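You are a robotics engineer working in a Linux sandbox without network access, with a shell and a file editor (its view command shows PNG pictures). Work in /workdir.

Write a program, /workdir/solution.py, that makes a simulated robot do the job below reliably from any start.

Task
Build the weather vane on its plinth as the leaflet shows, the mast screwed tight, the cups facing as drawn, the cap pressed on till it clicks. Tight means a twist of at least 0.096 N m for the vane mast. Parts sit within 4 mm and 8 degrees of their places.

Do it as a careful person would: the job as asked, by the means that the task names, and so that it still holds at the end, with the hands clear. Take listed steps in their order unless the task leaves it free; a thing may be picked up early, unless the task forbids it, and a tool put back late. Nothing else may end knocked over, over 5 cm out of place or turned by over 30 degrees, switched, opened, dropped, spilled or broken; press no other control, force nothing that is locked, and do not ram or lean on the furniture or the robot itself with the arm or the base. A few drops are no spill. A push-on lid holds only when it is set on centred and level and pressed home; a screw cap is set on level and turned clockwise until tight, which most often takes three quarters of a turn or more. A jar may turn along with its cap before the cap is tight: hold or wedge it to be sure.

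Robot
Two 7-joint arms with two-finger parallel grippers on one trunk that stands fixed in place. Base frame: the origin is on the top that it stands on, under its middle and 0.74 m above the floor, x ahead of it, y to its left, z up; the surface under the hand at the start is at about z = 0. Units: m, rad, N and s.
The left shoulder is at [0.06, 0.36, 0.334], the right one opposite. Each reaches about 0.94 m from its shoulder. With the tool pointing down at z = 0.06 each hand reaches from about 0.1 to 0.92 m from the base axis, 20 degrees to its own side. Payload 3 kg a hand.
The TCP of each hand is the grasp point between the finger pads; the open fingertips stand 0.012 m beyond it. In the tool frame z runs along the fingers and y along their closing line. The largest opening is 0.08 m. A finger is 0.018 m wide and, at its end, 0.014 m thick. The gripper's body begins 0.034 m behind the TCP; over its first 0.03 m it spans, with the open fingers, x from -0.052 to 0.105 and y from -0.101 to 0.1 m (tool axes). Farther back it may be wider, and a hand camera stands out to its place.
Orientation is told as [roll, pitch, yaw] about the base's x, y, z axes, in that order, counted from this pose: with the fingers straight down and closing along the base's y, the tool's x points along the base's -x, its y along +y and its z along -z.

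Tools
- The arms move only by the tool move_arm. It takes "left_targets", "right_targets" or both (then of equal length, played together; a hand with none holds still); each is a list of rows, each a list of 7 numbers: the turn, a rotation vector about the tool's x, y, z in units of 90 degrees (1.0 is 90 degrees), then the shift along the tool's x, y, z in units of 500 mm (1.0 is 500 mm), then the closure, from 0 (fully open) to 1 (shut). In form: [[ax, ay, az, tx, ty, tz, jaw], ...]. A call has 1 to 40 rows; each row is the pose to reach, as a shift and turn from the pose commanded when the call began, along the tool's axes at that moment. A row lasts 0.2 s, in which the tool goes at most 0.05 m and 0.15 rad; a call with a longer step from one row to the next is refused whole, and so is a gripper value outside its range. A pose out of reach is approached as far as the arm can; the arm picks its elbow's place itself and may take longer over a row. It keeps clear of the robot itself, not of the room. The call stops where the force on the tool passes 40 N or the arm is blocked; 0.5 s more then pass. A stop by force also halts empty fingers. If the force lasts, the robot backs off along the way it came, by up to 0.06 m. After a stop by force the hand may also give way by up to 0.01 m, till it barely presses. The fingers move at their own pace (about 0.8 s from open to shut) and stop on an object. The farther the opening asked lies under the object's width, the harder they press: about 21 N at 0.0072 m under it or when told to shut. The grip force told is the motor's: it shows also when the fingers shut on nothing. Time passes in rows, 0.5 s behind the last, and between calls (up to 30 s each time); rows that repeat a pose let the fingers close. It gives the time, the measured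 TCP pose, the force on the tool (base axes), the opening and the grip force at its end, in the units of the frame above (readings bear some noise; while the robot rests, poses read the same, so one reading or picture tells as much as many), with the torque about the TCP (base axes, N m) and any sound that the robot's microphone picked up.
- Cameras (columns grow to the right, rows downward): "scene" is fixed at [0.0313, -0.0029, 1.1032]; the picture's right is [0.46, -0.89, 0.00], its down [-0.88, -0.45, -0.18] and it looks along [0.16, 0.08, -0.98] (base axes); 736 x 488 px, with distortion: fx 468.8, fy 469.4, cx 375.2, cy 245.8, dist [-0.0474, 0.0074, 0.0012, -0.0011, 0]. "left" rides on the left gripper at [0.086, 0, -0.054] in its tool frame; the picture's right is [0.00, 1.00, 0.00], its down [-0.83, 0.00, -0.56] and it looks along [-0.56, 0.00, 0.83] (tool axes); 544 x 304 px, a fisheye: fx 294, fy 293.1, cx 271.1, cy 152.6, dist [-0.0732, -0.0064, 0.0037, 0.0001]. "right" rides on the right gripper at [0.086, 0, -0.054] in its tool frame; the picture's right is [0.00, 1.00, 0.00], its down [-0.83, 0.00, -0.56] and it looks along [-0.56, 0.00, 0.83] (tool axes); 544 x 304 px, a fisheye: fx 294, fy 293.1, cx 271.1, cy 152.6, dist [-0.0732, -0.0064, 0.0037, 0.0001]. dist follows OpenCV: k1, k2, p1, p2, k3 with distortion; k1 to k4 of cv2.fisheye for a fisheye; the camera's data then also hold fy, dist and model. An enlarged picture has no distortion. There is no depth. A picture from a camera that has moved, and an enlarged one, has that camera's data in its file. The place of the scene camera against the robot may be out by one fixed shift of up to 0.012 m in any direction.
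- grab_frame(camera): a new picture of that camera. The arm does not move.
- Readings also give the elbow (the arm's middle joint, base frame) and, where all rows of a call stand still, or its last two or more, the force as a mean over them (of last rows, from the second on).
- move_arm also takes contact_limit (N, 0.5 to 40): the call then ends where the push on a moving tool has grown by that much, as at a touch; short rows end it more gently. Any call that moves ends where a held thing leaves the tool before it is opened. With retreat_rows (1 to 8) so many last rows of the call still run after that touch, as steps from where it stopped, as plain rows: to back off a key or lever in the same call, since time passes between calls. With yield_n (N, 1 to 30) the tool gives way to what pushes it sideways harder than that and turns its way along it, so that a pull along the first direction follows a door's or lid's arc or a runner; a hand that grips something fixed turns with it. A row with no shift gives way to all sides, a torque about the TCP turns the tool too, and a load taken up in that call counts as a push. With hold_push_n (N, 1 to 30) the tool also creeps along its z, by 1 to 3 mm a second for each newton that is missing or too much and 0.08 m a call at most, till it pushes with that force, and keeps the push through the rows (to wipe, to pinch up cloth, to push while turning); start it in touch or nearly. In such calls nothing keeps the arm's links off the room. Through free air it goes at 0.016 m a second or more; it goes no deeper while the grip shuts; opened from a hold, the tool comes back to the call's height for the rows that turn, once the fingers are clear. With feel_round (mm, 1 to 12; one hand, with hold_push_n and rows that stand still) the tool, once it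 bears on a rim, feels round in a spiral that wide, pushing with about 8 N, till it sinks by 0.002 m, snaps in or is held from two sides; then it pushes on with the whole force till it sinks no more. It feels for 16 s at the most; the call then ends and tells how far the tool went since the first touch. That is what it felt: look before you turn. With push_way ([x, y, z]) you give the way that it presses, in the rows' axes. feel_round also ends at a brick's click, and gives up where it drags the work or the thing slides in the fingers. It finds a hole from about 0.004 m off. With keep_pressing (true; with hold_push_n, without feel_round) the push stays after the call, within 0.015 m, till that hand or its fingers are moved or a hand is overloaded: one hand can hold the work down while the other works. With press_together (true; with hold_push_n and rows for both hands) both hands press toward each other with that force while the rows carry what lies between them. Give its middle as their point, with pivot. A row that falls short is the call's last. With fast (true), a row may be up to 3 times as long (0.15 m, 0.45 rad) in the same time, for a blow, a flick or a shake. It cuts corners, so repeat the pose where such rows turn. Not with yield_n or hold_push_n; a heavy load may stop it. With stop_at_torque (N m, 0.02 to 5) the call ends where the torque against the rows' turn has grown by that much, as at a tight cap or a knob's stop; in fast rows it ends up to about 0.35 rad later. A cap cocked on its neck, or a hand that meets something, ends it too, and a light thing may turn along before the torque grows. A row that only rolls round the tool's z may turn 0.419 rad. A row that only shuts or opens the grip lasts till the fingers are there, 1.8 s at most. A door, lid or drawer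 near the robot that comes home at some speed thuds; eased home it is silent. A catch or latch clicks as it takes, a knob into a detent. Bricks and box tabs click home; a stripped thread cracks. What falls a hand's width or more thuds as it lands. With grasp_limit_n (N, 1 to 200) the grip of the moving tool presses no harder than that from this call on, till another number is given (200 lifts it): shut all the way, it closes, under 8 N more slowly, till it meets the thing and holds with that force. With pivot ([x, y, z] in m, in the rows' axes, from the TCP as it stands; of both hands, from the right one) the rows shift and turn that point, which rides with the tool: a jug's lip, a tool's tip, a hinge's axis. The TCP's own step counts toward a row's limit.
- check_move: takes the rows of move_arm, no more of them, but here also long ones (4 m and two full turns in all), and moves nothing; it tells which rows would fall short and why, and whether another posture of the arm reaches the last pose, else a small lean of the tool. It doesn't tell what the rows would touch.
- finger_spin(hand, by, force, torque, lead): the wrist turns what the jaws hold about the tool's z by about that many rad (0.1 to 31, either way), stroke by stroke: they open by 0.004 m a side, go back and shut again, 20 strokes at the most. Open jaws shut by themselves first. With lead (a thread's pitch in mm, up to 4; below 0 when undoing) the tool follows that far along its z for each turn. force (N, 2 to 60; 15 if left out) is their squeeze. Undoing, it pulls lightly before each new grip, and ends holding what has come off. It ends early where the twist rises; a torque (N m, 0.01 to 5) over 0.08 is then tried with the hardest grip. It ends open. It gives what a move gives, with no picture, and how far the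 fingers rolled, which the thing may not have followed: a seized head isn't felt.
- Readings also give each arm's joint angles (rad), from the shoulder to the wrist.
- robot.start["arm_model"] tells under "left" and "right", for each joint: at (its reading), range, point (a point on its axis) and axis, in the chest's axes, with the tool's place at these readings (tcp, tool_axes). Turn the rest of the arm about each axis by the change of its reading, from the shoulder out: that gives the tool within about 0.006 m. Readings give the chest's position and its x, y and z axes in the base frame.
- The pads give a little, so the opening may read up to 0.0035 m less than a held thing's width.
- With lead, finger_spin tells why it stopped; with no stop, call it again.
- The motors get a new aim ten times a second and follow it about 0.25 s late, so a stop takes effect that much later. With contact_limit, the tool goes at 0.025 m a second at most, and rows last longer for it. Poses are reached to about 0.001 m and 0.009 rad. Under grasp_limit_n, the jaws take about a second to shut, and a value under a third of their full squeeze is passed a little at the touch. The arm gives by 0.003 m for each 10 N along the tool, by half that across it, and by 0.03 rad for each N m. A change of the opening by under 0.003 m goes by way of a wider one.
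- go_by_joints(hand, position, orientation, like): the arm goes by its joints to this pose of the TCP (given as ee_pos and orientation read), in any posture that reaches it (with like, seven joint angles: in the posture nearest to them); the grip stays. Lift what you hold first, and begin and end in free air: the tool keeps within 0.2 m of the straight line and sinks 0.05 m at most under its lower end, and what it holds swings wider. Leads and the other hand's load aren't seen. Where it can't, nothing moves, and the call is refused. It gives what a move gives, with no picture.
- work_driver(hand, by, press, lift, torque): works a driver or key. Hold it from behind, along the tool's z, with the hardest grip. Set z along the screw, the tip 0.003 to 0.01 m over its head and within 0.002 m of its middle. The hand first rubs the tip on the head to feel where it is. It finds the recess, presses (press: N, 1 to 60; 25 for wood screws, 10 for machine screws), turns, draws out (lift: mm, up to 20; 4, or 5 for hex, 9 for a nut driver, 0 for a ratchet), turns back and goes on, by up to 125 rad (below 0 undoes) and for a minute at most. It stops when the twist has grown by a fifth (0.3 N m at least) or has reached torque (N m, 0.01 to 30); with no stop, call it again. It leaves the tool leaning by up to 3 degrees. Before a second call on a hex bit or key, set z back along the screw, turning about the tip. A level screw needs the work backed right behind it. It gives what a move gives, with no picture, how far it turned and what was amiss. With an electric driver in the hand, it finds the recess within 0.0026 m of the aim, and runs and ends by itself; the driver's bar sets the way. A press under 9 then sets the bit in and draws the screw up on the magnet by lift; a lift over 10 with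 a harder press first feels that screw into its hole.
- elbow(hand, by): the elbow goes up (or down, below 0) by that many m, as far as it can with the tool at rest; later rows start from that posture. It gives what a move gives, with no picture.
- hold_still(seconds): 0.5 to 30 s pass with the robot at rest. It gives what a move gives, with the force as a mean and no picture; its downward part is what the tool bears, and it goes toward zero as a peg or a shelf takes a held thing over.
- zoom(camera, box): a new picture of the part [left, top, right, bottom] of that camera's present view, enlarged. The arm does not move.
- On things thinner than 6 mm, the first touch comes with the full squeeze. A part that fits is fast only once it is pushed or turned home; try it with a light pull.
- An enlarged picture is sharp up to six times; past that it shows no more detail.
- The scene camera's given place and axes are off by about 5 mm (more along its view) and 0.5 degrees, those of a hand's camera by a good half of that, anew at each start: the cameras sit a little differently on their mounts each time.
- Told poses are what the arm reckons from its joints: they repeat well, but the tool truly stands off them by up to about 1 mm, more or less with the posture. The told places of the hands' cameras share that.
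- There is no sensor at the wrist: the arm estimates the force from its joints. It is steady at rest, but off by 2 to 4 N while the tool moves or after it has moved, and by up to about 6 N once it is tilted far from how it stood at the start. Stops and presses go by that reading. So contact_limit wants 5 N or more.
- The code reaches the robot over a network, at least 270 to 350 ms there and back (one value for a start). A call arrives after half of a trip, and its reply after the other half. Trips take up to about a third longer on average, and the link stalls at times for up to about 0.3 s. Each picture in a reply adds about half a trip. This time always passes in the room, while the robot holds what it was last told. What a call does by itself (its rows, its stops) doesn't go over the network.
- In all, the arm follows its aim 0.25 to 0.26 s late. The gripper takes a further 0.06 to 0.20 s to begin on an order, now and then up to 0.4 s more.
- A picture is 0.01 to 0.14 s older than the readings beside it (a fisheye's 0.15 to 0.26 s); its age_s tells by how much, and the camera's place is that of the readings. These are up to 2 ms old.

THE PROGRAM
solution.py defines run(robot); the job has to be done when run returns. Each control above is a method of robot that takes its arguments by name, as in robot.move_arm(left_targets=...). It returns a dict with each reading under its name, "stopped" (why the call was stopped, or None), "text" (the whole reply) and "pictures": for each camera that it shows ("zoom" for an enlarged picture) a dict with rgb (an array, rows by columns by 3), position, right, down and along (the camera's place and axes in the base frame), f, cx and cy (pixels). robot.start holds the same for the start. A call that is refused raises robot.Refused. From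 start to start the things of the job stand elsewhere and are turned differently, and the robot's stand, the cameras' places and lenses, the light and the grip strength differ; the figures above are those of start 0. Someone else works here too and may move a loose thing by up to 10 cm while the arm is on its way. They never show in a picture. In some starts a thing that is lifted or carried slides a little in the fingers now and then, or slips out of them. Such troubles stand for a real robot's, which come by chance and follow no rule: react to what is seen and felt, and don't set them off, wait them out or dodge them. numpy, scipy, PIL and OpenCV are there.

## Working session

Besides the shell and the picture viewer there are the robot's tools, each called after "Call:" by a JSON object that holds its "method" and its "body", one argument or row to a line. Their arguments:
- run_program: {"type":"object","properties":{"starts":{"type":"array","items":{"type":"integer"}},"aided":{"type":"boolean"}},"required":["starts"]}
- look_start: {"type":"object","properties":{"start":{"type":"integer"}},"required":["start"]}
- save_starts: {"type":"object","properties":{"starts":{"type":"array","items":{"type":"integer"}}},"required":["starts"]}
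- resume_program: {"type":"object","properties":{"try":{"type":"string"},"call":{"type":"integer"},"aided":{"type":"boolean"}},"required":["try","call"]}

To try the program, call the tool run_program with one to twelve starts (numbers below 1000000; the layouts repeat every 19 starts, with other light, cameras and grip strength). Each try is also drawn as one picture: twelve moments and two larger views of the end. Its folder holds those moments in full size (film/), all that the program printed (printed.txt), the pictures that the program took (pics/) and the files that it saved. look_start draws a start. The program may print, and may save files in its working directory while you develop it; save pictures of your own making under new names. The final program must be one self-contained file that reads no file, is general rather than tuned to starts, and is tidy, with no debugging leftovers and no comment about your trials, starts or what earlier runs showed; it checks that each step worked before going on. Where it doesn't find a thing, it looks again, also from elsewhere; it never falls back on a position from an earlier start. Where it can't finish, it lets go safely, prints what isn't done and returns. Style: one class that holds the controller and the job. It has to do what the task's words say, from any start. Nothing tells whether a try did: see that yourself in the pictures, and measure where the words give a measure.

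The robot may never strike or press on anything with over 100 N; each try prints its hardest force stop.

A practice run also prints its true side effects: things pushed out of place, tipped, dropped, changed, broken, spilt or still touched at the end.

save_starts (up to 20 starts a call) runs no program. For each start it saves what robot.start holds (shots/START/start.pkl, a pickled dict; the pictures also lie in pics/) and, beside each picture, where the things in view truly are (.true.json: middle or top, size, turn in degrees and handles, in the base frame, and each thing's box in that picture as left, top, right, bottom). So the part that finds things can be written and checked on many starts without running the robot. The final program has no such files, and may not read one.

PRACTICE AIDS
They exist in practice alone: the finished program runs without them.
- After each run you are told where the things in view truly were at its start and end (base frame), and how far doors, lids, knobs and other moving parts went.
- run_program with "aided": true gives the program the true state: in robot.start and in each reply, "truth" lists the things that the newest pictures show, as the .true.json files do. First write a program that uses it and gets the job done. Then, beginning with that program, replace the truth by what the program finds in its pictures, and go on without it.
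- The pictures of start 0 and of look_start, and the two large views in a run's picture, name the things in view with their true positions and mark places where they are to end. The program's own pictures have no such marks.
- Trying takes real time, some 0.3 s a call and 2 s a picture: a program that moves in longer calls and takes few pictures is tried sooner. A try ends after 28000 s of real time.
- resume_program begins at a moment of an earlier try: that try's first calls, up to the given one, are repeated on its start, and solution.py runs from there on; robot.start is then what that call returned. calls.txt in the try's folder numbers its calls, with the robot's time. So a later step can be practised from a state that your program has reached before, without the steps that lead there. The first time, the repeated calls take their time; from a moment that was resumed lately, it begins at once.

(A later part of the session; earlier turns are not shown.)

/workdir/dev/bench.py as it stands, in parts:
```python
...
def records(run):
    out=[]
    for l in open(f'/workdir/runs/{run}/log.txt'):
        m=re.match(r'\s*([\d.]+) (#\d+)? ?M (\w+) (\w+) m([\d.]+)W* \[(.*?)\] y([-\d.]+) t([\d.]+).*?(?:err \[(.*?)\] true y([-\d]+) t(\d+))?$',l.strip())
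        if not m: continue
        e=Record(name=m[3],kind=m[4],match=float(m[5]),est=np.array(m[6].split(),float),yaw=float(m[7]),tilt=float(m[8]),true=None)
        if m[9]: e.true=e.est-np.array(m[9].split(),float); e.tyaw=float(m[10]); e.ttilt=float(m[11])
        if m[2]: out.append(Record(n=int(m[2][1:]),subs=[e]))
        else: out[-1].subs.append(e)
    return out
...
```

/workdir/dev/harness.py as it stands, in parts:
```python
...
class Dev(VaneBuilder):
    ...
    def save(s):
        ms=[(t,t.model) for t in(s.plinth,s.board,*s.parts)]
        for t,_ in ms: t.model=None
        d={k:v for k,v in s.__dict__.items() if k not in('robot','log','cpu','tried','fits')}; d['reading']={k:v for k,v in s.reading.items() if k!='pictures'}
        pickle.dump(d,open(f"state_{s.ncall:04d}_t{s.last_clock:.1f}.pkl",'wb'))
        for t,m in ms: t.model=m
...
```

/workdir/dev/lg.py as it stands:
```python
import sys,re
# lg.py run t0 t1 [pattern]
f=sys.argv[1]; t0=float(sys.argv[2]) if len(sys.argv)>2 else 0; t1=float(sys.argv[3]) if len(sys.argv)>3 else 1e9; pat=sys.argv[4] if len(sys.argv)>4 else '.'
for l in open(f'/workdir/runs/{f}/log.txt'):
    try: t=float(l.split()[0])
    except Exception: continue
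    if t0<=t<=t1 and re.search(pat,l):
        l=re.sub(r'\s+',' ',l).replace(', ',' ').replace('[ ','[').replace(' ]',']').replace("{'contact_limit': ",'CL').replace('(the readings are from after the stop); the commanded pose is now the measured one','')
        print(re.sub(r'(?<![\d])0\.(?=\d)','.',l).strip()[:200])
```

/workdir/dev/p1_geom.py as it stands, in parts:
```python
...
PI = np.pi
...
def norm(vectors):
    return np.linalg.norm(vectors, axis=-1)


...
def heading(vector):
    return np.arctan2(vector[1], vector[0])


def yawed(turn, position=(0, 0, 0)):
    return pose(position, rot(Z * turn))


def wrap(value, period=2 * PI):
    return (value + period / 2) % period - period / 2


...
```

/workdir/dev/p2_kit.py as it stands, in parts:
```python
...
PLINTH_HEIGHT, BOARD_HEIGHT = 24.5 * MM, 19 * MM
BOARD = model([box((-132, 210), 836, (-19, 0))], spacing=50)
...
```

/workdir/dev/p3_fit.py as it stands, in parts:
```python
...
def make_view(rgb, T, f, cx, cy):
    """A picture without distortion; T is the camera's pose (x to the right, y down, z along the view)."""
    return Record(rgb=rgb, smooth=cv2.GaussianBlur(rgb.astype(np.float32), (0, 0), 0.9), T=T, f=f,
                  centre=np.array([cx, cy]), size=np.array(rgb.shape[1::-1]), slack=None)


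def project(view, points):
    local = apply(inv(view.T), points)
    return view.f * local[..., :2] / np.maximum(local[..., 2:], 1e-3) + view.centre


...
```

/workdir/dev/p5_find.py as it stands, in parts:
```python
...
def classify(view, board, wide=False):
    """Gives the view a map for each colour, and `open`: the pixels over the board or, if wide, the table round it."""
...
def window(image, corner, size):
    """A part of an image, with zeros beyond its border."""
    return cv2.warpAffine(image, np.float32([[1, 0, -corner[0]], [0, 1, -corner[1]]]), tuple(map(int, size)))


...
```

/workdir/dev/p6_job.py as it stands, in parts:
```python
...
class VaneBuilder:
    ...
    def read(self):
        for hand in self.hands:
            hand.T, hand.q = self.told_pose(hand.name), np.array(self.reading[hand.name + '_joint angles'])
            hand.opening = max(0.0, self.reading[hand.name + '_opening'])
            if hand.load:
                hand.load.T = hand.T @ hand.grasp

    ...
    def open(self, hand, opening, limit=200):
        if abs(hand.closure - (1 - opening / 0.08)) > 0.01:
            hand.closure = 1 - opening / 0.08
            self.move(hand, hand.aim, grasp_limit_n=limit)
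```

View /tmp/m.png

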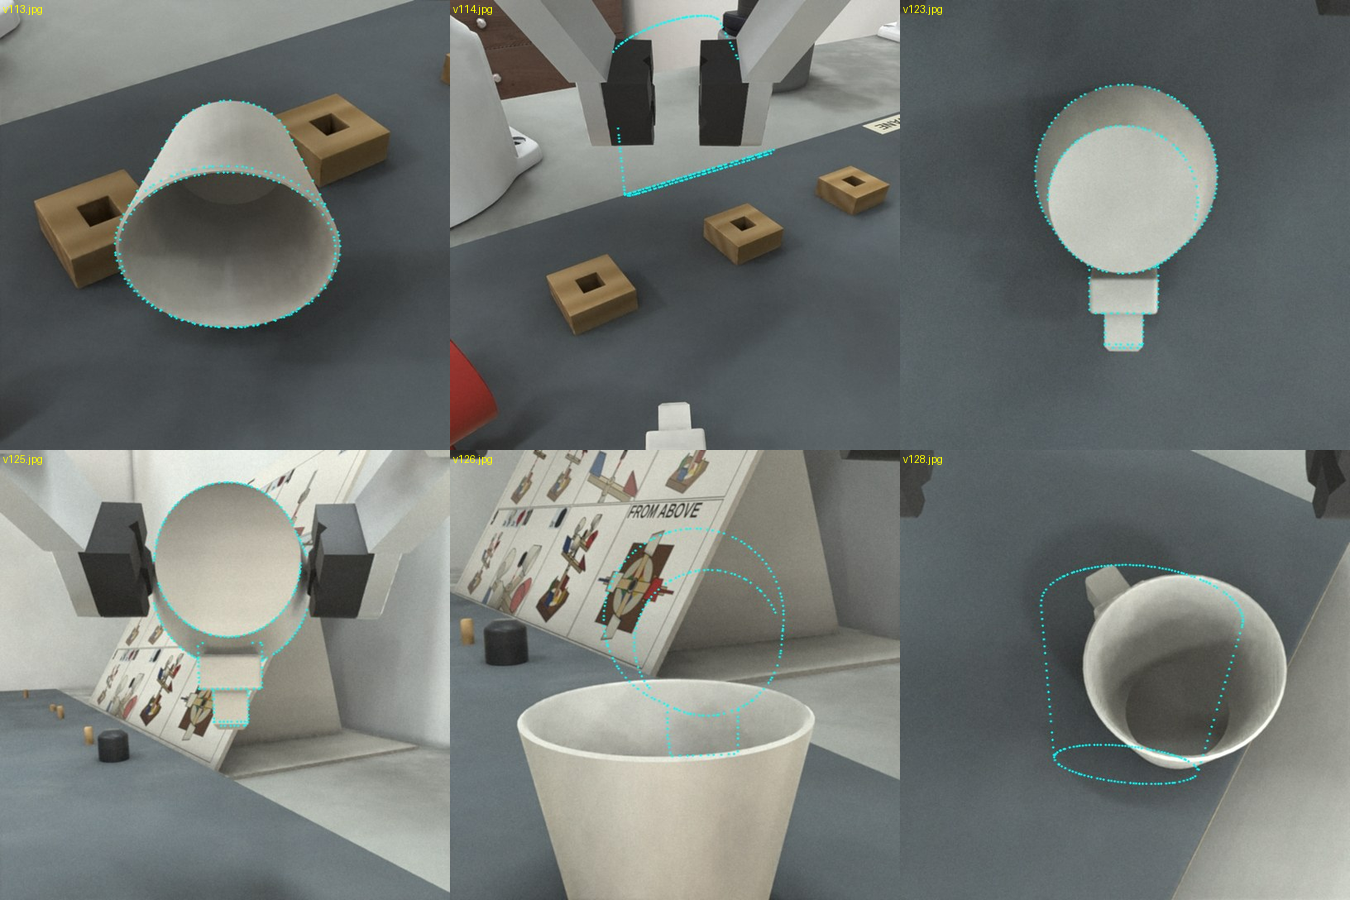

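```bash
cd /workdir && for f in runs/01[237]_start*/log.txt; do grep -H -E "option .* to board|did not stay" $f | sed 's#runs/##; s#/log.txt##' | cut -c1-130; done
```

```text
012_start10:  50.9  option white cup right to board w35 tilt30 cost0.2 drop0 at [ 342. -385.   56.]
012_start10:  77.2  option white cup left to board w34 tilt15 cost1.5 drop0 at [ 298. -245.   56.]
012_start10: 109.0  option black cap right to board w17 tilt1 cost0.2 drop0 at [ 475. -224.   35.]
012_start3: 347.3  option black cap left to board w17 tilt10 cost0.9 drop0 at [ 296. -304.   34.]
012_start7:  54.0  option black cap right to board w17 tilt8 cost0.6 drop0 at [ 456. -386.   35.]
012_start7:1033.7  option red cup right to board w35 tilt47 cost1.3 drop0 at [ 233. -275.   56.]
013_start0:  78.8  option white cup right to board w35 tilt0 cost0.4 drop0 at [ 468. -293.   56.]
013_start0: 107.0  option black cap left to board w17 tilt8 cost0.8 drop0 at [ 353. -295.   35.]
013_start1:  49.7  option white cup right to board w32 tilt50 cost0.5 drop0 at [ 256. -369.   63.]
013_start1:  73.5  option red cup right to board w36 tilt30 cost0.3 drop0 at [ 333. -484.   55.]
013_start1: 102.6  option black cap right to board w17 tilt0 cost0.4 drop0 at [ 436. -497.   33.]
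013_start1: 872.6  option red head right to board w7 tilt3 cost0.8 drop0 at [379. 144.  57.]
013_start13:  81.7  option white cup left to board w35 tilt15 cost1.8 drop0 at [ 332. -382.   57.]
013_start13: 123.4  option black cap right to board w17 tilt0 cost0.3 drop0 at [ 476. -384.   35.]
013_start4: 422.8  option black cap right to board w17 tilt10 cost0.2 drop0 at [ 476. -373.   34.]
013_start4: 761.0  option blue fin left to board w4 tilt21 cost0.2 drop0 at [404. 336.  55.]
013_start4: 813.1  option blue fin left to board w3 tilt22 cost1.4 drop0 at [437. 307.  62.]
013_start4: 909.9  option blue fin right to board w4 tilt11 cost2.4 drop0 at [444. 324.  54.]
013_start5:  75.1  option white cup right to board w35 tilt30 cost0.2 drop0 at [ 301. -247.   57.]
013_start5: 101.6  option black cap right to board w17 tilt6 cost0.6 drop0 at [ 465. -385.   34.]
013_start7:  90.2  option red cup left to board w32 tilt30 cost2.5 drop0 at [ 346. -389.   70.]
013_start7: 106.5  !! TROUBLE the cup did not stay where it was put
013_start7: 207.1  option black cap right to board w17 tilt8 cost0.5 drop0 at [ 479. -384.   39.]
017_start25: 115.0  option black cap left to board w17 tilt2 cost0.7 drop0 at [ 286. -245.   34.]
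017_start30:  51.3  option white cup left to board w34 tilt0 cost0.5 drop0 at [ 219. -184.   56.]
017_start30:  84.6  option black cap right to board w17 tilt8 cost1.0 drop0 at [ 474. -216.   34.]
017_start31:  83.4  option white cup right to board w36 tilt44 cost0.4 drop0 at [ 216. -187.   57.]
017_start31: 107.6  option white cup right to board w32 tilt40 cost0.3 drop0 at [ 291. -275.   67.]
017_start31: 145.1  option red cup right to board w36 tilt60 cost0.6 drop0 at [ 288. -372.   56.]
017_start31: 489.7  option black cap right to board w17 tilt1 cost0.2 drop0 at [ 475. -195.   35.]
017_start31:1141.1  option white cup right to board w36 tilt45 cost1.0 drop0 at [ 461. -372.   57.]
017_start31:1157.6  !! TROUBLE the cup did not stay where it was put
017_start33: 100.0  option black cap left to board w17 tilt8 cost1.0 drop0 at [ 296. -294.   34.]
017_start34:  50.3  option white cup right to board w34 tilt63 cost1.7 drop0 at [ 274. -354.   55.]
017_start34:  78.5  option black cap left to board w17 tilt0 cost0.9 drop0 at [ 286. -265.   34.]
017_start35:  82.4  option white cup left to board w35 tilt15 cost0.9 drop0 at [ 280. -275.   55.]
017_start35: 115.6  option black cap left to board w17 tilt8 cost1.7 drop0 at [ 305. -203.   33.]
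017_start35: 717.9  option blue fin left to board w3 tilt9 cost1.0 drop0 at [415. 391.  63.]
017_start36:  80.7  option white cup left to board w32 tilt40 cost1.5 drop0 at [ 224. -367.   66.]
017_start36: 321.3  option black cap right to board w17 tilt10 cost0.2 drop0 at [ 476. -185.   35.]
017_start36: 948.9  option white cup right to board w40 tilt27 cost1.0 drop0 at [ 333. -280.   43.]
017_start37:  49.0  option white cup right to board w36 tilt30 cost0.5 drop0 at [ 311. -278.   58.]
017_start37: 277.0  option black cap right to board w17 tilt2 cost0.2 drop0 at [ 475. -164.   36.]
```

```bash
cd /workdir && python3 dev/lg.py 017_start30 585 660 'option|M |TROUBLE|  S .*fin|survey|REFUSED|advance|watcher' | cut -c1-170; echo; python3 dev/lg.py 017_start35 372 420 '.' | cut -c1-220
```

```text
590.3 == advance fin call 272 load [None 'fin']
590.3 #063 M fin held m.99 [359.8 313.8 94.5] y-89.9 t.5 d.5/0 | err [-.2 -.2 .5] true y-90 t0
590.3 option blue fin right to shaft w4 tilt10 cost1.1 drop0 at [306. 79. 185.]
601.1 watcher left dist .29 way -151 down 27
601.1 #064 M fin held m.75 [306.5 84.6 208.6] y-90.3 t.4 d.3/0 off [-.7 .8 35.6] | err [.5 -.4 .6] true y-90 t0
601.1 M shaft sway m.76 [305.1 -5.4 152.8] y-90.4 t.2 d1.4/0 | err [.1 -.4 -.2] true y90 t0
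604.0 #065 M fin held m.76 [305.7 83.6 189.4] y-90.4 t.8 d.3/0 off [.6 .3 16.4] | err [-.3 -.4 .4] true y-90 t0
604.0 M shaft sway m.92 [304.9 -4.9 152.6] y-90.3 t.3 d.6/0 | err [-.1 .1 -.4] true y90 t0
607.6 #066 M fin held m.49 [305.2 84.6 179.5] y-90.3 t.4 d.0/0 off [.4 -.2 6.8] | err [.2 -.4 .5] true y-90 t0
607.6 M shaft sway m.87 [305. -4.4 153.1] y-90.3 t1.2 d.7/1 | err [0. .6 1.1] true y90 t0
607.6 !! TROUBLE the fin is not to be seen at its seat
607.6 == advance fin call 284 load [None 'fin'] unsure
610.7 #067 M fin held m1.00 [305.1 84. 213.7] y-90.5 t.3 d.3/0 | err [.1 -1. 1.7] true y-90 t0
610.7 option blue fin right to shaft w4 tilt10 cost3.5 drop0 at [306. 80. 184.]
616.5 watcher left dist .36 way -173 down 29
616.5 #068 M fin held m.92 [305.7 85.1 207.5] y-90.4 t.1 d.3/0 off [-.8 .2 34.4] | err [-.3 -.9 .5] true y-90 t0
616.5 M shaft sway m1.00 [304.8 -5.1 152.8] y-90.3 t.4 d.8/1 | err [-.2 -.1 -.2] true y90 t0
619.6 #069 M fin held m.94 [304.9 84.3 188.8] y-90.2 t.3 d.2/0 off [-.1 -.4 16.1] | err [-.1 -.7 -.2] true y-90 t0
619.6 M shaft sway m1.00 [304.9 -5.4 152.7] y-90.2 t.3 d.3/0 | err [-.1 -.4 -.3] true y90 t0
623.1 #070 M fin held m.96 [306. 84.5 178.9] y-90.3 t.2 d.1/0 off [-0. -0. 5.9] | err [-0. -.5 .9] true y-90 t0
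623.1 M shaft sway m1.00 [304.9 -5.1 152.8] y-90.8 t.4 d.3/1 | err [-.1 -.1 .8] true y89 t0
626.2 #071 M fin held m.87 [305.7 84.4 171.5] y-90.2 t.1 d.5/0 off [-0. -.1 .4] | err [-.3 .4 .5] true y-90 t0
626.2 M shaft sway m.99 [305. -5. 153.] y-90.6 t1.3 d.3/1 | err [-0. -0. -0.] true y89 t1
631.1 #072 M fin seat m.86 [305.6 85.8 169.1] y-90.3 t3.0 d.2/0 off [.2 0. .2] | err [-.4 .8 1.1] true y-90 t3
631.1 M shaft sway m.95 [305. -4.4 153.4] y-90.4 t2.9 d.7/2 | err [-0. .6 .4] true y90 t3
631.1 == advance fin call 304 load [None None] unsure
636.6 REFUSED go_by_joints it found no way there; nothing moved
646.5 M shaft turn m.81 [305.2 -5.9 152.8] y-90.1 t3.0 | err [.2 -.9 -.2] true y90 t3
646.5 #073 survey 6 free 1235
646.5 == advance fin call 317 load [None None]
646.5 option red head right to None w4 tilt0 cost1.3 drop0 at [361. 188. 47.]
659.7 #074 M head rest m1.00 [359.8 172.9 41.7] y-89.6 t.6 d2.0/1 | err [-.2 -.1 .7] true y-90 t0

373.0 123 move l [.3579 .077 .087] [-.011 .969 -1.602] F [1.1 3.3 15.2] op .005 41.2
373.0 #025 M tile held m.86W [358.2 93. 66.1] y89.2 t9.6 d2.2/10 off [-5.5 -.3 11.] | err [.2 1. 2.1] true y-91 t17
373.0 M plinth fix m.94 [304.9 95.1 36.4] y-.5 t.2 d.3/0
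377.2 126 move l [.358 .0748 .0849] [-.019 1.142 -1.602] F [.7 1.5 17.2] op .005 40.7
377.2 #026 M tile held m.89 [358. 93.5 66.9] y89.3 t4.0 d.7/4 off [-2.5 .1 11.5] | err [0. -.5 1.9] true y-91 t7
377.2 M plinth fix m.94 [305. 94.9 36.3] y-.7 t.1 d.2/0
381.4 129 move l [.3575 .0746 .0791] [.0 1.211 -1.585] F [3.4 1.3 2.3] op .005 41.2
381.4 #027 M tile held m.99 [357.7 94.7 61.8] y89.0 t1.0 d.7/1 off [-.1 .4 6.2] | err [-.3 -.3 1.8] true y-91 t3
381.4 M plinth fix m.73 [305.1 94.9 36.8] y-.5 t.4 d.5/1
384.9 132 move l [.3577 .074 .0746] [-.002 1.222 -1.588] F [3.9 -.8 10.2] op .005 41.0 CL10}
384.9 #028 M tile held m.97 [357.9 94.5 57.2] y89.0 t.9 d.4/1 off [-.1 .5 1.8] | err [-.1 -.5 1.2] true y-91 t2
384.9 M plinth fix m.94 [305.4 94.7 36.3] y-.6 t.2 d.5/1
388.0 135 move l [.3577 .0737 .0746] [.0 1.222 -1.586] F [3.2 -1.1 .2] op .017 .1
389.1 136 move l [.3574 .0706 .0747] [-.011 1.215 -1.595] F [2.2 .4 .4] op .017 .1 left hand out of reach approached as far as the arm can: row 1 (row 1: the arm would meet the other arm; short by .00
389.1 !! TROUBLE a pose is out of reach
389.1 == advance tile call 136 load [None None] unsure
391.1 137 move l [.3571 .0709 .1106] [-.009 1.213 -1.595] F [.8 .9 .8] op .017 .0
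392.8 138 move l [.3572 .0705 .1106] [-.014 1.215 -1.597] F [3.0 -.9 1.5] op .0798 .1
395.4 139 go_b l [.3886 .273 .3386] [.256 .712 -.597] F [2.1 -.6 .6] op .0799 .2 dq .01
397.3 140 go_b l [.31 .336 .3647] [.002 .298 .0] F [1.8 .6 1.5] op .0799 .0 dq .00
402.8 141 go_b r [.3098 -.1437 .3647] [.002 .302 .0] F [-1.1 .3 -1.1] op .08 .1 dq .02
411.2 148 go_b l [.3036 .2615 .3646] [.002 .29 -.003] F [3.6 1.0 2.2] op .0799 .1 dq .01 cpu 3.6
413.2 149 go_b r [.4149 -.0718 .3644] [.0 .515 .002] F [-1.6 .3 .5] op .08 .0 dq .04
413.2 #029 survey 12 free 1197
413.2 S brown plinth [305.4 94.7 36.3] y-.6 t.2
413.2 S green tile [244.9 315.9 42.5] y-179.8 t.2 | err [-.1 .9 -1.5] true y0 t0
413.2 S blue tile [242.8 416.7 41.5] y.1 t.0 | err [-2.2 1.7 -2.5] true y0 t0
413.2 S yellow tile [244.5 265.4 43.7] y.3 t.1 | err [-.5 .4 -.3] true y0 t0
413.2 S white bead [469.5 171.4 24.7] y-.1 t.0 | err [-.5 1.4 -1.3] true y-90 t0
413.2 S wood shaft [453.7 356.8 28.2] y90.3 t.2 | err [-1.3 1.8 -.8] true y-90 t0
413.2 S blue fin [358.9 416.6 42.1] y-89.7 t.3 | err [-1.1 2.6 -1.9] true y-90 t0
413.2 S red head [359.4 274.1 38.5] y-89.8 t.1 | err [-.6 1.1 -2.5] true y-90 t0
413.2 S black spacer [470.4 105.9 37.8] y.3 t.1 | err [.4 .9 -2.2] true y-90 t0
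413.2 S wood cross [406.1 -195.5 26.7] y45.2 t.3 | err [1.1 -.5 -3.3] true y-45 t0
413.2 S white cup [285.7 -275.4 48.2] y15.3 t.3 | err [-.3 -.4 1.2] true y16 t0
413.2 S white cup [206.1 -63.8 47.2] y-27.1 t.0 | err [.1 .2 .2] true y-26 t0
413.2 S white cup [193.5 -268.1 46.9] y86.5 t.0 | err [-.5 -.1 -.1] true y86 t0
413.2 S red cup [241.7 -168.5 45.9] y-96.7 t.1 | err [-.3 -.5 -1.1] true y-96 t0
413.2 S black cap [306.2 -203.5 26.6] y9.3 t.4 | err [.2 -.5 -1.4] true y159 t0
413.2 == advance tile call 155 load [None None]
413.2 option green tile left to None w6 tilt40 cost.9 drop0 at [256. 316. 58.]
```

```bash
cd /workdir && python3 dev/lg.py 017_start35 640 790 'option|M fin|TROUBLE|  S .*fin|REFUSED|move' | cut -c1-150 | head -60
```

```text
643.7 285 move l [.3043 .0951 .2079] [.002 .182 -1.575] F [3.2 .8 2.8] op .0223 41.6 CL10}
646.7 288 move l [.3043 .0951 .2079] [.002 .181 -1.565] F [1.9 .8 2.6] op .0343 .1
648.6 289 move l [.3042 .0848 .267] [.002 .181 -1.565] F [2.3 .0 .1] op .0343 .0
648.6 option blue fin left to None w47 tilt43 cost1.9 drop0 at [372. 424. 54.]
651.9 292 move l [.3043 .0848 .2668] [.002 .182 -1.574] F [2.3 .6 1.9] op .0653 .0
656.0 #065 M fin rest m.92 [359.3 414.3 42.4] y-89.9 t.2 d2.4/0 | err [-.7 .3 -1.6] true y-90 t0
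659.2 296 move l [.3726 .4218 .054] [-.534 .544 -.295] F [2.2 -.9 2.5] op .0653 .0
660.9 297 move l [.3729 .4222 .0545] [-.534 .542 -.293] F [3.7 .9 2.8] op .0 31.0
660.9 !! TROUBLE the fingers missed the fin
662.7 298 move l [.373 .4221 .0544] [-.534 .542 -.293] F [1.3 .8 3.2] op .0652 .1
664.8 299 move l [.3723 .4223 .098] [-.532 .543 -.293] F [1.7 .8 3.1] op .0652 .0
666.2 300 move l [.3724 .4222 .0979] [-.534 .543 -.293] F [1.6 .9 2.9] op .08 .0
681.8 S blue fin [358.4 416.3 42.2] y-90.3 t.2 | err [-1.6 2.3 -1.8] true y-90 t0
681.8 option blue fin left to None w4 tilt30 cost3.6 drop0 at [359. 430. 60.]
695.1 317 move l [.3928 .2974 .3648] [.004 .466 .002] F [3.1 1.7 2.0] op .0223 .0 cpu 8.2
697.8 #067 M fin rest m.94 [360.2 414.7 43.] y-90.3 t.3 d2.5/0 | err [.2 .7 -1.] true y-90 t0
701.0 320 move l [.3602 .4291 .0606] [-.005 .52 -1.578] F [1.6 .9 1.2] op .0223 .1
702.3 321 move l [.3603 .4289 .0608] [-.003 .52 -1.578] F [1.7 .7 1.7] op .0035 40.9
704.4 322 move l [.3601 .4289 .1106] [-.005 .518 -1.578] F [3.2 .1 .4] op .0032 40.8
704.4 #068 M fin held m.95WWW [359.9 413.5 81.1] y-90.0 t2.4 d11.7/2 | err [-.1 -5.5 -2.9] true y-90 t20
704.4 option blue fin left to shaft w3 tilt32 cost.7 drop0 at [304. 199. 203.]
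714.9 #069 M fin held m.79WWW [304. 190.8 210.3] y-89.8 t23.1 d6.3/23 off [-15.9 -.6 35.4] | err [-0. -.2 .3] true y-90 t23
714.9 !! TROUBLE the fin has slid in the fingers
717.9 329 move l [.3037 .1993 .2424] [.0 .559 -1.569] F [2.7 .3 1.0] op .0032 41.0
717.9 #070 M fin held m1.00 [303.7 190.8 215.6] y-89.9 t23.0 d.3/0 | err [-.3 -.2 .6] true y-90 t23
717.9 option blue fin left to board w3 tilt9 cost1.0 drop0 at [415. 391. 63.]
725.1 #071 M fin held m1.00 [432.3 396.7 87.1] y17.0 t.3 d.3/0 | err [-.7 .7 .1] true y17 t0
727.3 334 move l [.4152 .3912 .0748] [.0 .159 .295] F [2.7 1.1 3.5] op .0032 40.6
731.1 335 move l [.4157 .3909 .0645] [.0 .159 .297] F [2.6 -.6 1.8] op .0032 41.3 CL8} stopped in row 14 (left hand): the force on the tool changed by
732.4 336 move l [.4156 .3909 .0644] [.0 .159 .297] F [1.9 -.1 2.3] op .0152 .0
734.3 337 move l [.4243 .3939 .1232] [.0 .159 .297] F [3.8 .7 .9] op .0152 .1
734.3 #072 M fin rest m.90 [430.4 395.8 41.9] y17.1 t.0 d2.4/0 | err [6.4 1.8 .9] true y17 t26
736.9 339 move l [.4244 .3938 .1229] [.0 .159 .297] F [3.4 1.6 1.4] op .0798 .1
755.1 S blue fin [424.2 396.1 39.] y16.7 t25.6 | err [.2 2.1 -2.] true y17 t26
755.1 option blue fin left to None w4 tilt4 cost3.3 drop0 at [405. 390. 49.]
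766.8 356 move l [.3563 .3048 .3649] [.0 .391 .002] F [2.9 .5 3.1] op .0226 .1 cpu 6.5
769.6 #074 M fin rest m.94 [423.5 393.5 40.2] y16.9 t25.8 d2.9/1 | err [-.5 -.5 -.8] true y17 t26
772.7 359 move l [.4039 .3871 .0497] [.002 .075 .297] F [.4 .8 4.1] op .0226 .0
774.2 360 move l [.4039 .3871 .0498] [.004 .075 .297] F [1.0 .6 4.5] op .0034 40.6
776.3 361 move l [.4035 .3879 .1] [.004 .075 .297] F [1.6 1.2 1.0] op .0034 41.0
776.3 #075 M fin held m1.00 [423.1 393.9 90.5] y16.8 t25.4 d.5/0 | err [.1 -.1 -.5] true y17 t26
776.3 option blue fin left to shaft w3 tilt30 cost3.1 drop0 at [303. 200. 190.]
786.7 #076 M fin held m.90 [303.2 185.4 207.7] y-89.6 t.4 d.4/0 off [-.5 -1.4 34.5] | err [.2 .4 .7] true y-90 t0
789.9 368 move l [.3044 .1995 .206] [.005 .518 -1.562] F [2.2 1.0 2.1] op .0034 41.0
789.9 #077 M fin held m.91 [304.5 185.1 189.2] y-89.6 t.3 d.2/0 off [-.1 -.1 16.2] | err [.5 .1 .2] true y-90 t0
```

```bash
cd /workdir && python3 dev/lg.py 017_start37 868 1054 'option|M cap|TROUBLE|  S .*cap|REFUSED|move' | cut -c1-160 | head -50
```

```text
871.5 488 move r [.3527 -.2258 .2692] [1.173 .187 .88] F [-.2 1.8 1.1] op .0358 .1
874.4 #122 M cap rest m.85 [474.3 -163.9 28.3] y157.5 t.2 d.4/1 | err [-.7 .1 .3] true y-78 t0
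877.3 491 move r [.4744 -.1635 .043] [.014 .0 .135] F [-7.0 -3.7 21.7] op .0353 .1
878.7 492 move r [.4742 -.1568 .0432] [.023 -.004 .143] F [-6.3 15.5 17.9] op .0162 24.1
880.7 493 move r [.4743 -.1643 .0853] [.005 .004 .133] F [.8 .2 -1.1] op .016 24.1
880.7 #123 M cap held m.49WWW [474.2 -171.7 70.5] y156.9 t1.1 d.0/0 | err [.2 -7.7 .5] true y-79 t0
880.7 !! TROUBLE there is no place for the cap
880.7 #124 M cap held m.48WWW [474.2 -171.7 70.5] y156.9 t1.1 d.0/0 | err [.2 -7.7 .5] true y-78 t0
880.7 !! TROUBLE there is no place for the cap
880.7 #125 M cap held m.49WWW [474.2 -171.7 70.5] y156.9 t1.1 d.0/0 | err [.2 -7.7 .5] true y-78 t0
880.7 !! TROUBLE there is no place for the cap
880.7 #126 M cap held m.53WWW [477.2 -163.7 69.1] y158.2 t17.0 d8.6/17 | err [3.2 .3 -.9] true y-78 t0
880.7 option black cap right to mast w16 tilt17 cost.2 drop0 at [297. -5. 252.]
971.2 500 move l [.3603 .3801 .5206] [.0 .249 -.002] F [-1.7 -1.2 -.8] op .0801 .0
976.5 #127 M cap held m.85W [301.9 -4.8 270.7] y-2.7 t15.5 d2.7/16 off [-1.7 .1 34.2] | err [.9 .2 .7] true y-88 t17
976.5 !! TROUBLE the cap has slid in the fingers
979.0 504 move r [.2969 -.0046 .2924] [.009 -.293 -.037] F [.7 .6 -1.6] op .016 24.7
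979.0 #128 M cap held m.94 [301.5 -4.7 278.3] y-2.9 t16.3 d.4/1 | err [.5 .3 .3] true y-88 t17
979.0 option black cap right to mast w16 tilt0 cost.5 drop0 at [306. -5. 252.]
984.8 #129 M cap held m.75 [306.3 -5.2 269.3] y-1.0 t3.7 d.2/4 off [1.8 -.4 32.1] | err [.3 -.2 .3] true y-85 t0
988.0 510 move r [.3055 -.0044 .2658] [.002 .056 .01] F [1.5 .5 .1] op .016 24.3
988.0 #130 M cap held m.76 [305.2 -4.5 250.6] y-.6 t1.3 d.2/1 off [-.6 0. 13.4] | err [.2 .5 -.4] true y-85 t3
991.4 513 move r [.307 -.0046 .2566] [-.002 .08 .011] F [.0 .5 .2] op .016 23.3
991.4 #131 M cap held m.81W [306.5 -4.6 241.3] y1.8 t4.6 d.2/5 off [-.2 -.4 4.1] | err [.5 -.6 -.7] true y-85 t5
994.2 516 move r [.307 -.004 .2533] [-.002 .079 .011] F [-.6 -.3 3.9] op .016 23.9 CL10}
994.2 #132 M cap held m.83 [306.4 -4.1 238.] y1.7 t4.4 d.1/1 off [-.2 .3 .8] | err [.4 -.1 0.] true y-85 t5
997.3 519 move r [.3069 -.0042 .2538] [-.002 .08 .011] F [.4 .4 -.3] op .028 .1
999.1 520 move r [.3114 -.0046 .3116] [-.002 .079 .011] F [1.4 1.6 -2.6] op .028 .0
999.1 #133 M cap seat m.83 [304.7 -4.8 238.] y-.4 t1.3 d1.3/1 off [-1. -.3 .7] | err [-.3 .2 0.] true y-81 t0
1008.7 525 move r [.3113 -.0046 .3113] [-.002 .08 .011] F [1.3 1.8 -.9] op .0801 .1
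1010.8 option black cap left to None w0 tilt1 cost.1 drop0 at [304. -5. 265.]
1017.7 533 move l [.3096 .2357 .3652] [.0 .3 -.002] F [-1.4 .4 -1.5] op .0176 .0 cpu 2.8
1019.8 #135 M cap seat m.92 [305.6 -4.3 238.1] y-.5 t1.5 d1.0/1 | err [.6 .7 .1] true y-81 t0
1022.7 536 move l [.3046 -.0038 .2653] [.002 -.03 -.529] F [-.2 .2 -.2] op .0176 .1
1024.1 537 move l [.3045 -.0037 .2648] [.002 -.03 -.529] F [-.4 .2 -.1] op .0 18.6
1027.8 538 move l [.3055 -.0047 .2583] [.002 -.03 -.529] F [-.9 .5 .7] op .0 18.5 CL14} heard: snap stopped in row 14 (left hand): the force on the tool changed
1029.0 539 move l [.305 -.0034 .2644] [.0 -.021 -.538] F [-1.6 .4 -1.7] op .0 18.3
1033.7 540 move l [.305 -.0039 .2583] [.0 -.028 -.538] F [-.3 -.6 2.0] op .0 19.2 CL25} stopped in row 20 (left hand): the force on the tool changed by as much 
1034.9 541 move l [.3047 -.0035 .2645] [.009 -.025 -.53] F [-.8 -.2 -2.0] op .0 18.7
1036.1 542 move l [.3047 -.0036 .2645] [.009 -.025 -.53] F [-1.0 -.1 -2.1] op .0179 .0
1037.9 543 move l [.3034 -.0033 .3247] [.009 -.026 -.531] F [-1.6 -.9 -1.3] op .0179 .0
1037.9 #136 M cap seat m.88 [305.8 -4.6 237.] y-.3 t1.5 d1.1/0 | err [.8 .4 0.] true y-81 t0
1040.1 545 move l [.3034 -.0034 .3244] [.009 -.025 -.531] F [-1.5 -.8 -1.1] op .0801 .1
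```

```bash
cd /workdir && cat > dev/tmp/wc.py <<'EOF'
"""survey sets saved by the harness"""
import sys,glob,re
src=''.join(open(f'/workdir/dev/{p}.py').read() for p in('p1_geom','p2_kit','p3_fit','p4_arm','p5_find','p6_job','harness'))
exec(compile(src,'all','exec'))
def sets(run):
    return [int(m) for m in re.findall(r'#(\d+) survey',open(f'/workdir/runs/{run}/log.txt').read())]
def load(run,n):
    d=pickle.load(open(f'/workdir/runs/{run}/v{n:03d}.pkl','rb'))
    d['views']=[make_view(cv2.imdecode(j,1),T,f,*c) for T,f,c,j in d['views']]
    P=d['world'][0][1]; d['board']=Record(model=BOARD,T=yawed(wrap(heading(P[:3,0]),PI/2),P[:3,3]-Z*PLINTH_HEIGHT),built=True); return d
if __name__=='__main__':
    rows=[]
    for run,pt,ns in(('017_start25',(0.241,-0.487,0.024),(1,112,113,114,115)),('017_start31',(0.445,-0.399,0.035),(127,129,130,131,132))):
        a,b=[],[]
        for n in ns:
            d=load(run,n); v=min(d['views'],key=lambda v:norm(project(v,np.array(pt))-v.centre)); classify(v,d['board'],True)
            c=project(v,np.array(pt)).astype(int)-70
            a.append(cv2.resize(window(v.rgb,c,(140,140)),None,fx=2,fy=2)); m=np.uint8(255*np.stack([v.maps['white'],v.maps['white']*0.5+v.maps['black']*0.5,v.open*0.3+0.7*v.maps['white']],2)); b.append(cv2.resize(window(m,c,(140,140)),None,fx=2,fy=2))
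        rows+=[np.hstack(a),np.hstack(b)]
    Image.fromarray(np.vstack(rows)).save('/tmp/m.png')
EOF
python3 dev/tmp/wc.py; python3 - <<'EOF'
import json
print([t for t in json.load(open('/workdir/shots/6/pics/000_scene.true.json')) if 'cup' in str(t)] if False else '')
import glob
for f in glob.glob('/workdir/shots/6/**/*scene*.true.json',recursive=True):
    d=json.load(open(f)); d=d if isinstance(d,list) else d.get('things',d)
    for t in d:
        if 'cup' in t['name']: print({k:t[k] for k in t if k in('centre','yaw','tilt','foot_top_z','size')})
EOF
```

```text
{'centre': [0.248, -0.328, 0.047], 'size': [0.042, 0.033, 0.055], 'yaw': -149.0, 'tilt': 0, 'foot_top_z': [0.019, 0.074]}
{'centre': [0.408, -0.122, 0.047], 'size': [0.042, 0.033, 0.055], 'yaw': 49.0, 'tilt': 0, 'foot_top_z': [0.019, 0.074]}
{'centre': [0.204, -0.197, 0.047], 'size': [0.042, 0.033, 0.055], 'yaw': -68.0, 'tilt': 0, 'foot_top_z': [0.019, 0.074]}
```

View /tmp/m.png

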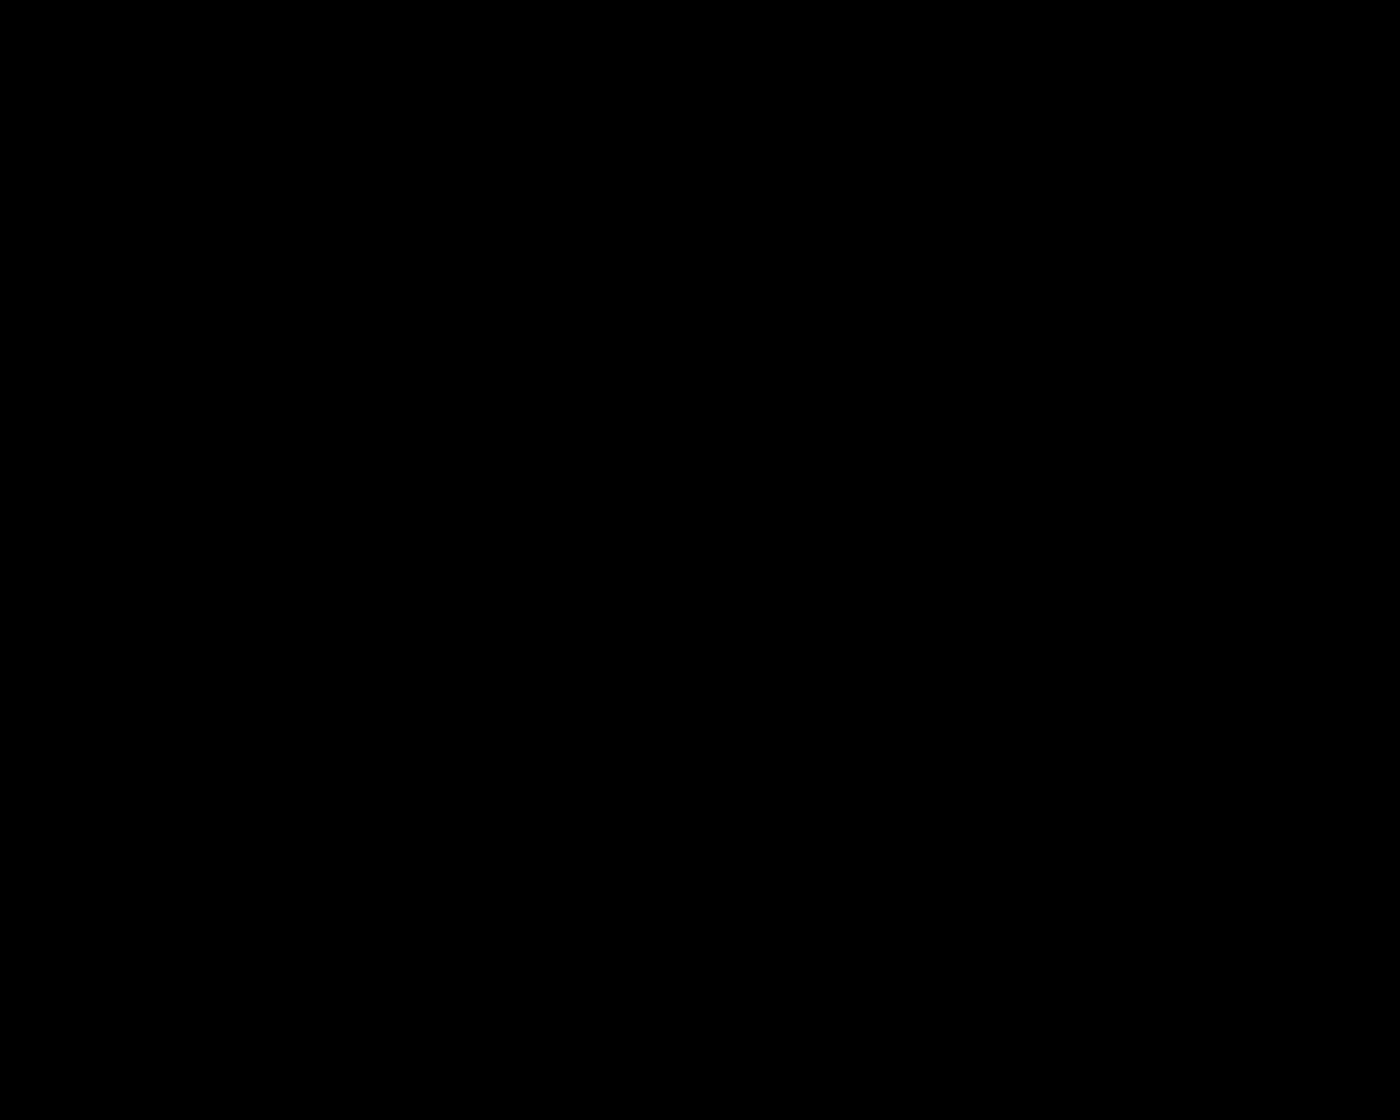

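```bash
cd /workdir && sed -i 's/-v.centre)); classify/-v.size\/2)); classify/' dev/tmp/wc.py && python3 dev/tmp/wc.py
```

```text
(no output)
```

View /tmp/m.png

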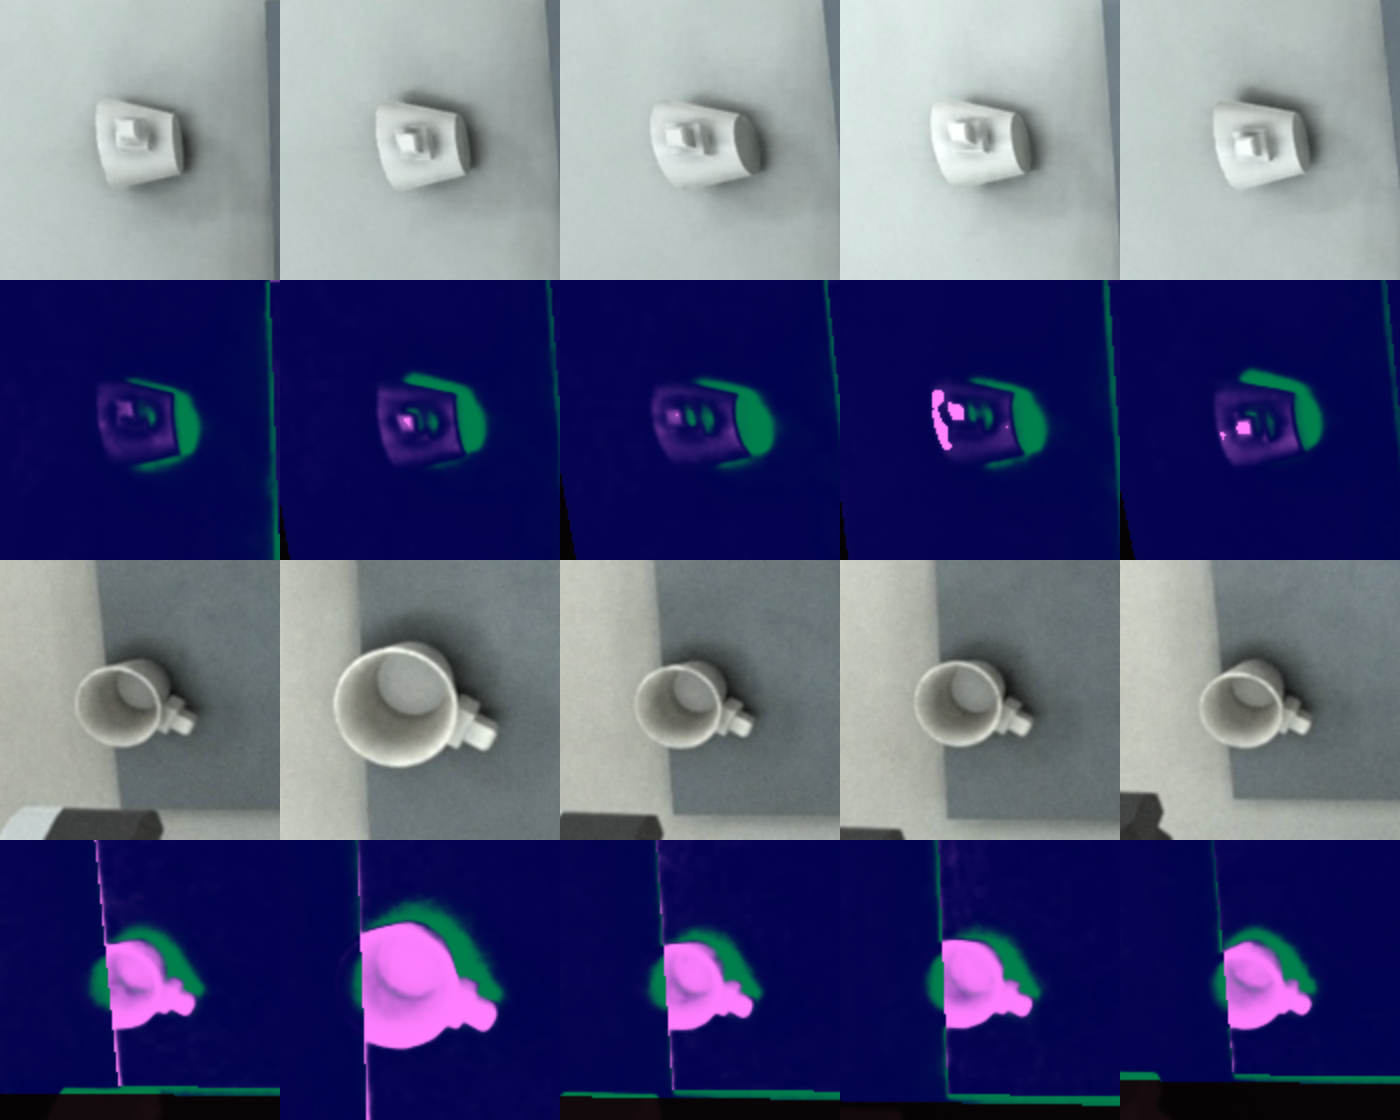

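```bash
cd /workdir && python3 - <<'EOF'
import pickle,glob,re,json,collections
from types import SimpleNamespace
c=collections.Counter()
for f in glob.glob('runs/016_*/scatter.pkl'):
    d=pickle.load(open(f,'rb')); seen=set()
    for st in d['sets']:
        for t in st['truth']:
            if t['name']=='wind cup' and tuple(t['centre']) not in seen: seen.add(tuple(t['centre'])); c[t['tilt']]+=1
print(sorted(c.items()))
c=collections.Counter()
for f in glob.glob('runs/0*/log.txt'):
    c.update(set(re.findall(r'(?:S \w+ cup|M cup rest).*true y-?\d+ t(\d+)',open(f).read())))
print(sorted(c.items(),key=lambda x:int(x[0])))
for f in glob.glob('runs/017_start25/pics/*true.json')[:400]:
    d=json.load(open(f)); d=d if isinstance(d,list) else d.get('things',d)
    x=[t for t in d if t['name']=='wind cup' and t['centre'][1]<-0.45]
    if x: print(x); break
EOF
ls runs/017_start25 | grep -v -E "^v[0-9]|^state"
```

```text
[(0, 4), (63, 1), (69, 9), (83, 1), (84, 1), (90, 7), (103, 1)]
[('0', 30), ('69', 4), ('90', 3)]
calls.txt
film
film.png
log.txt
pics
printed.txt
solution.py
```

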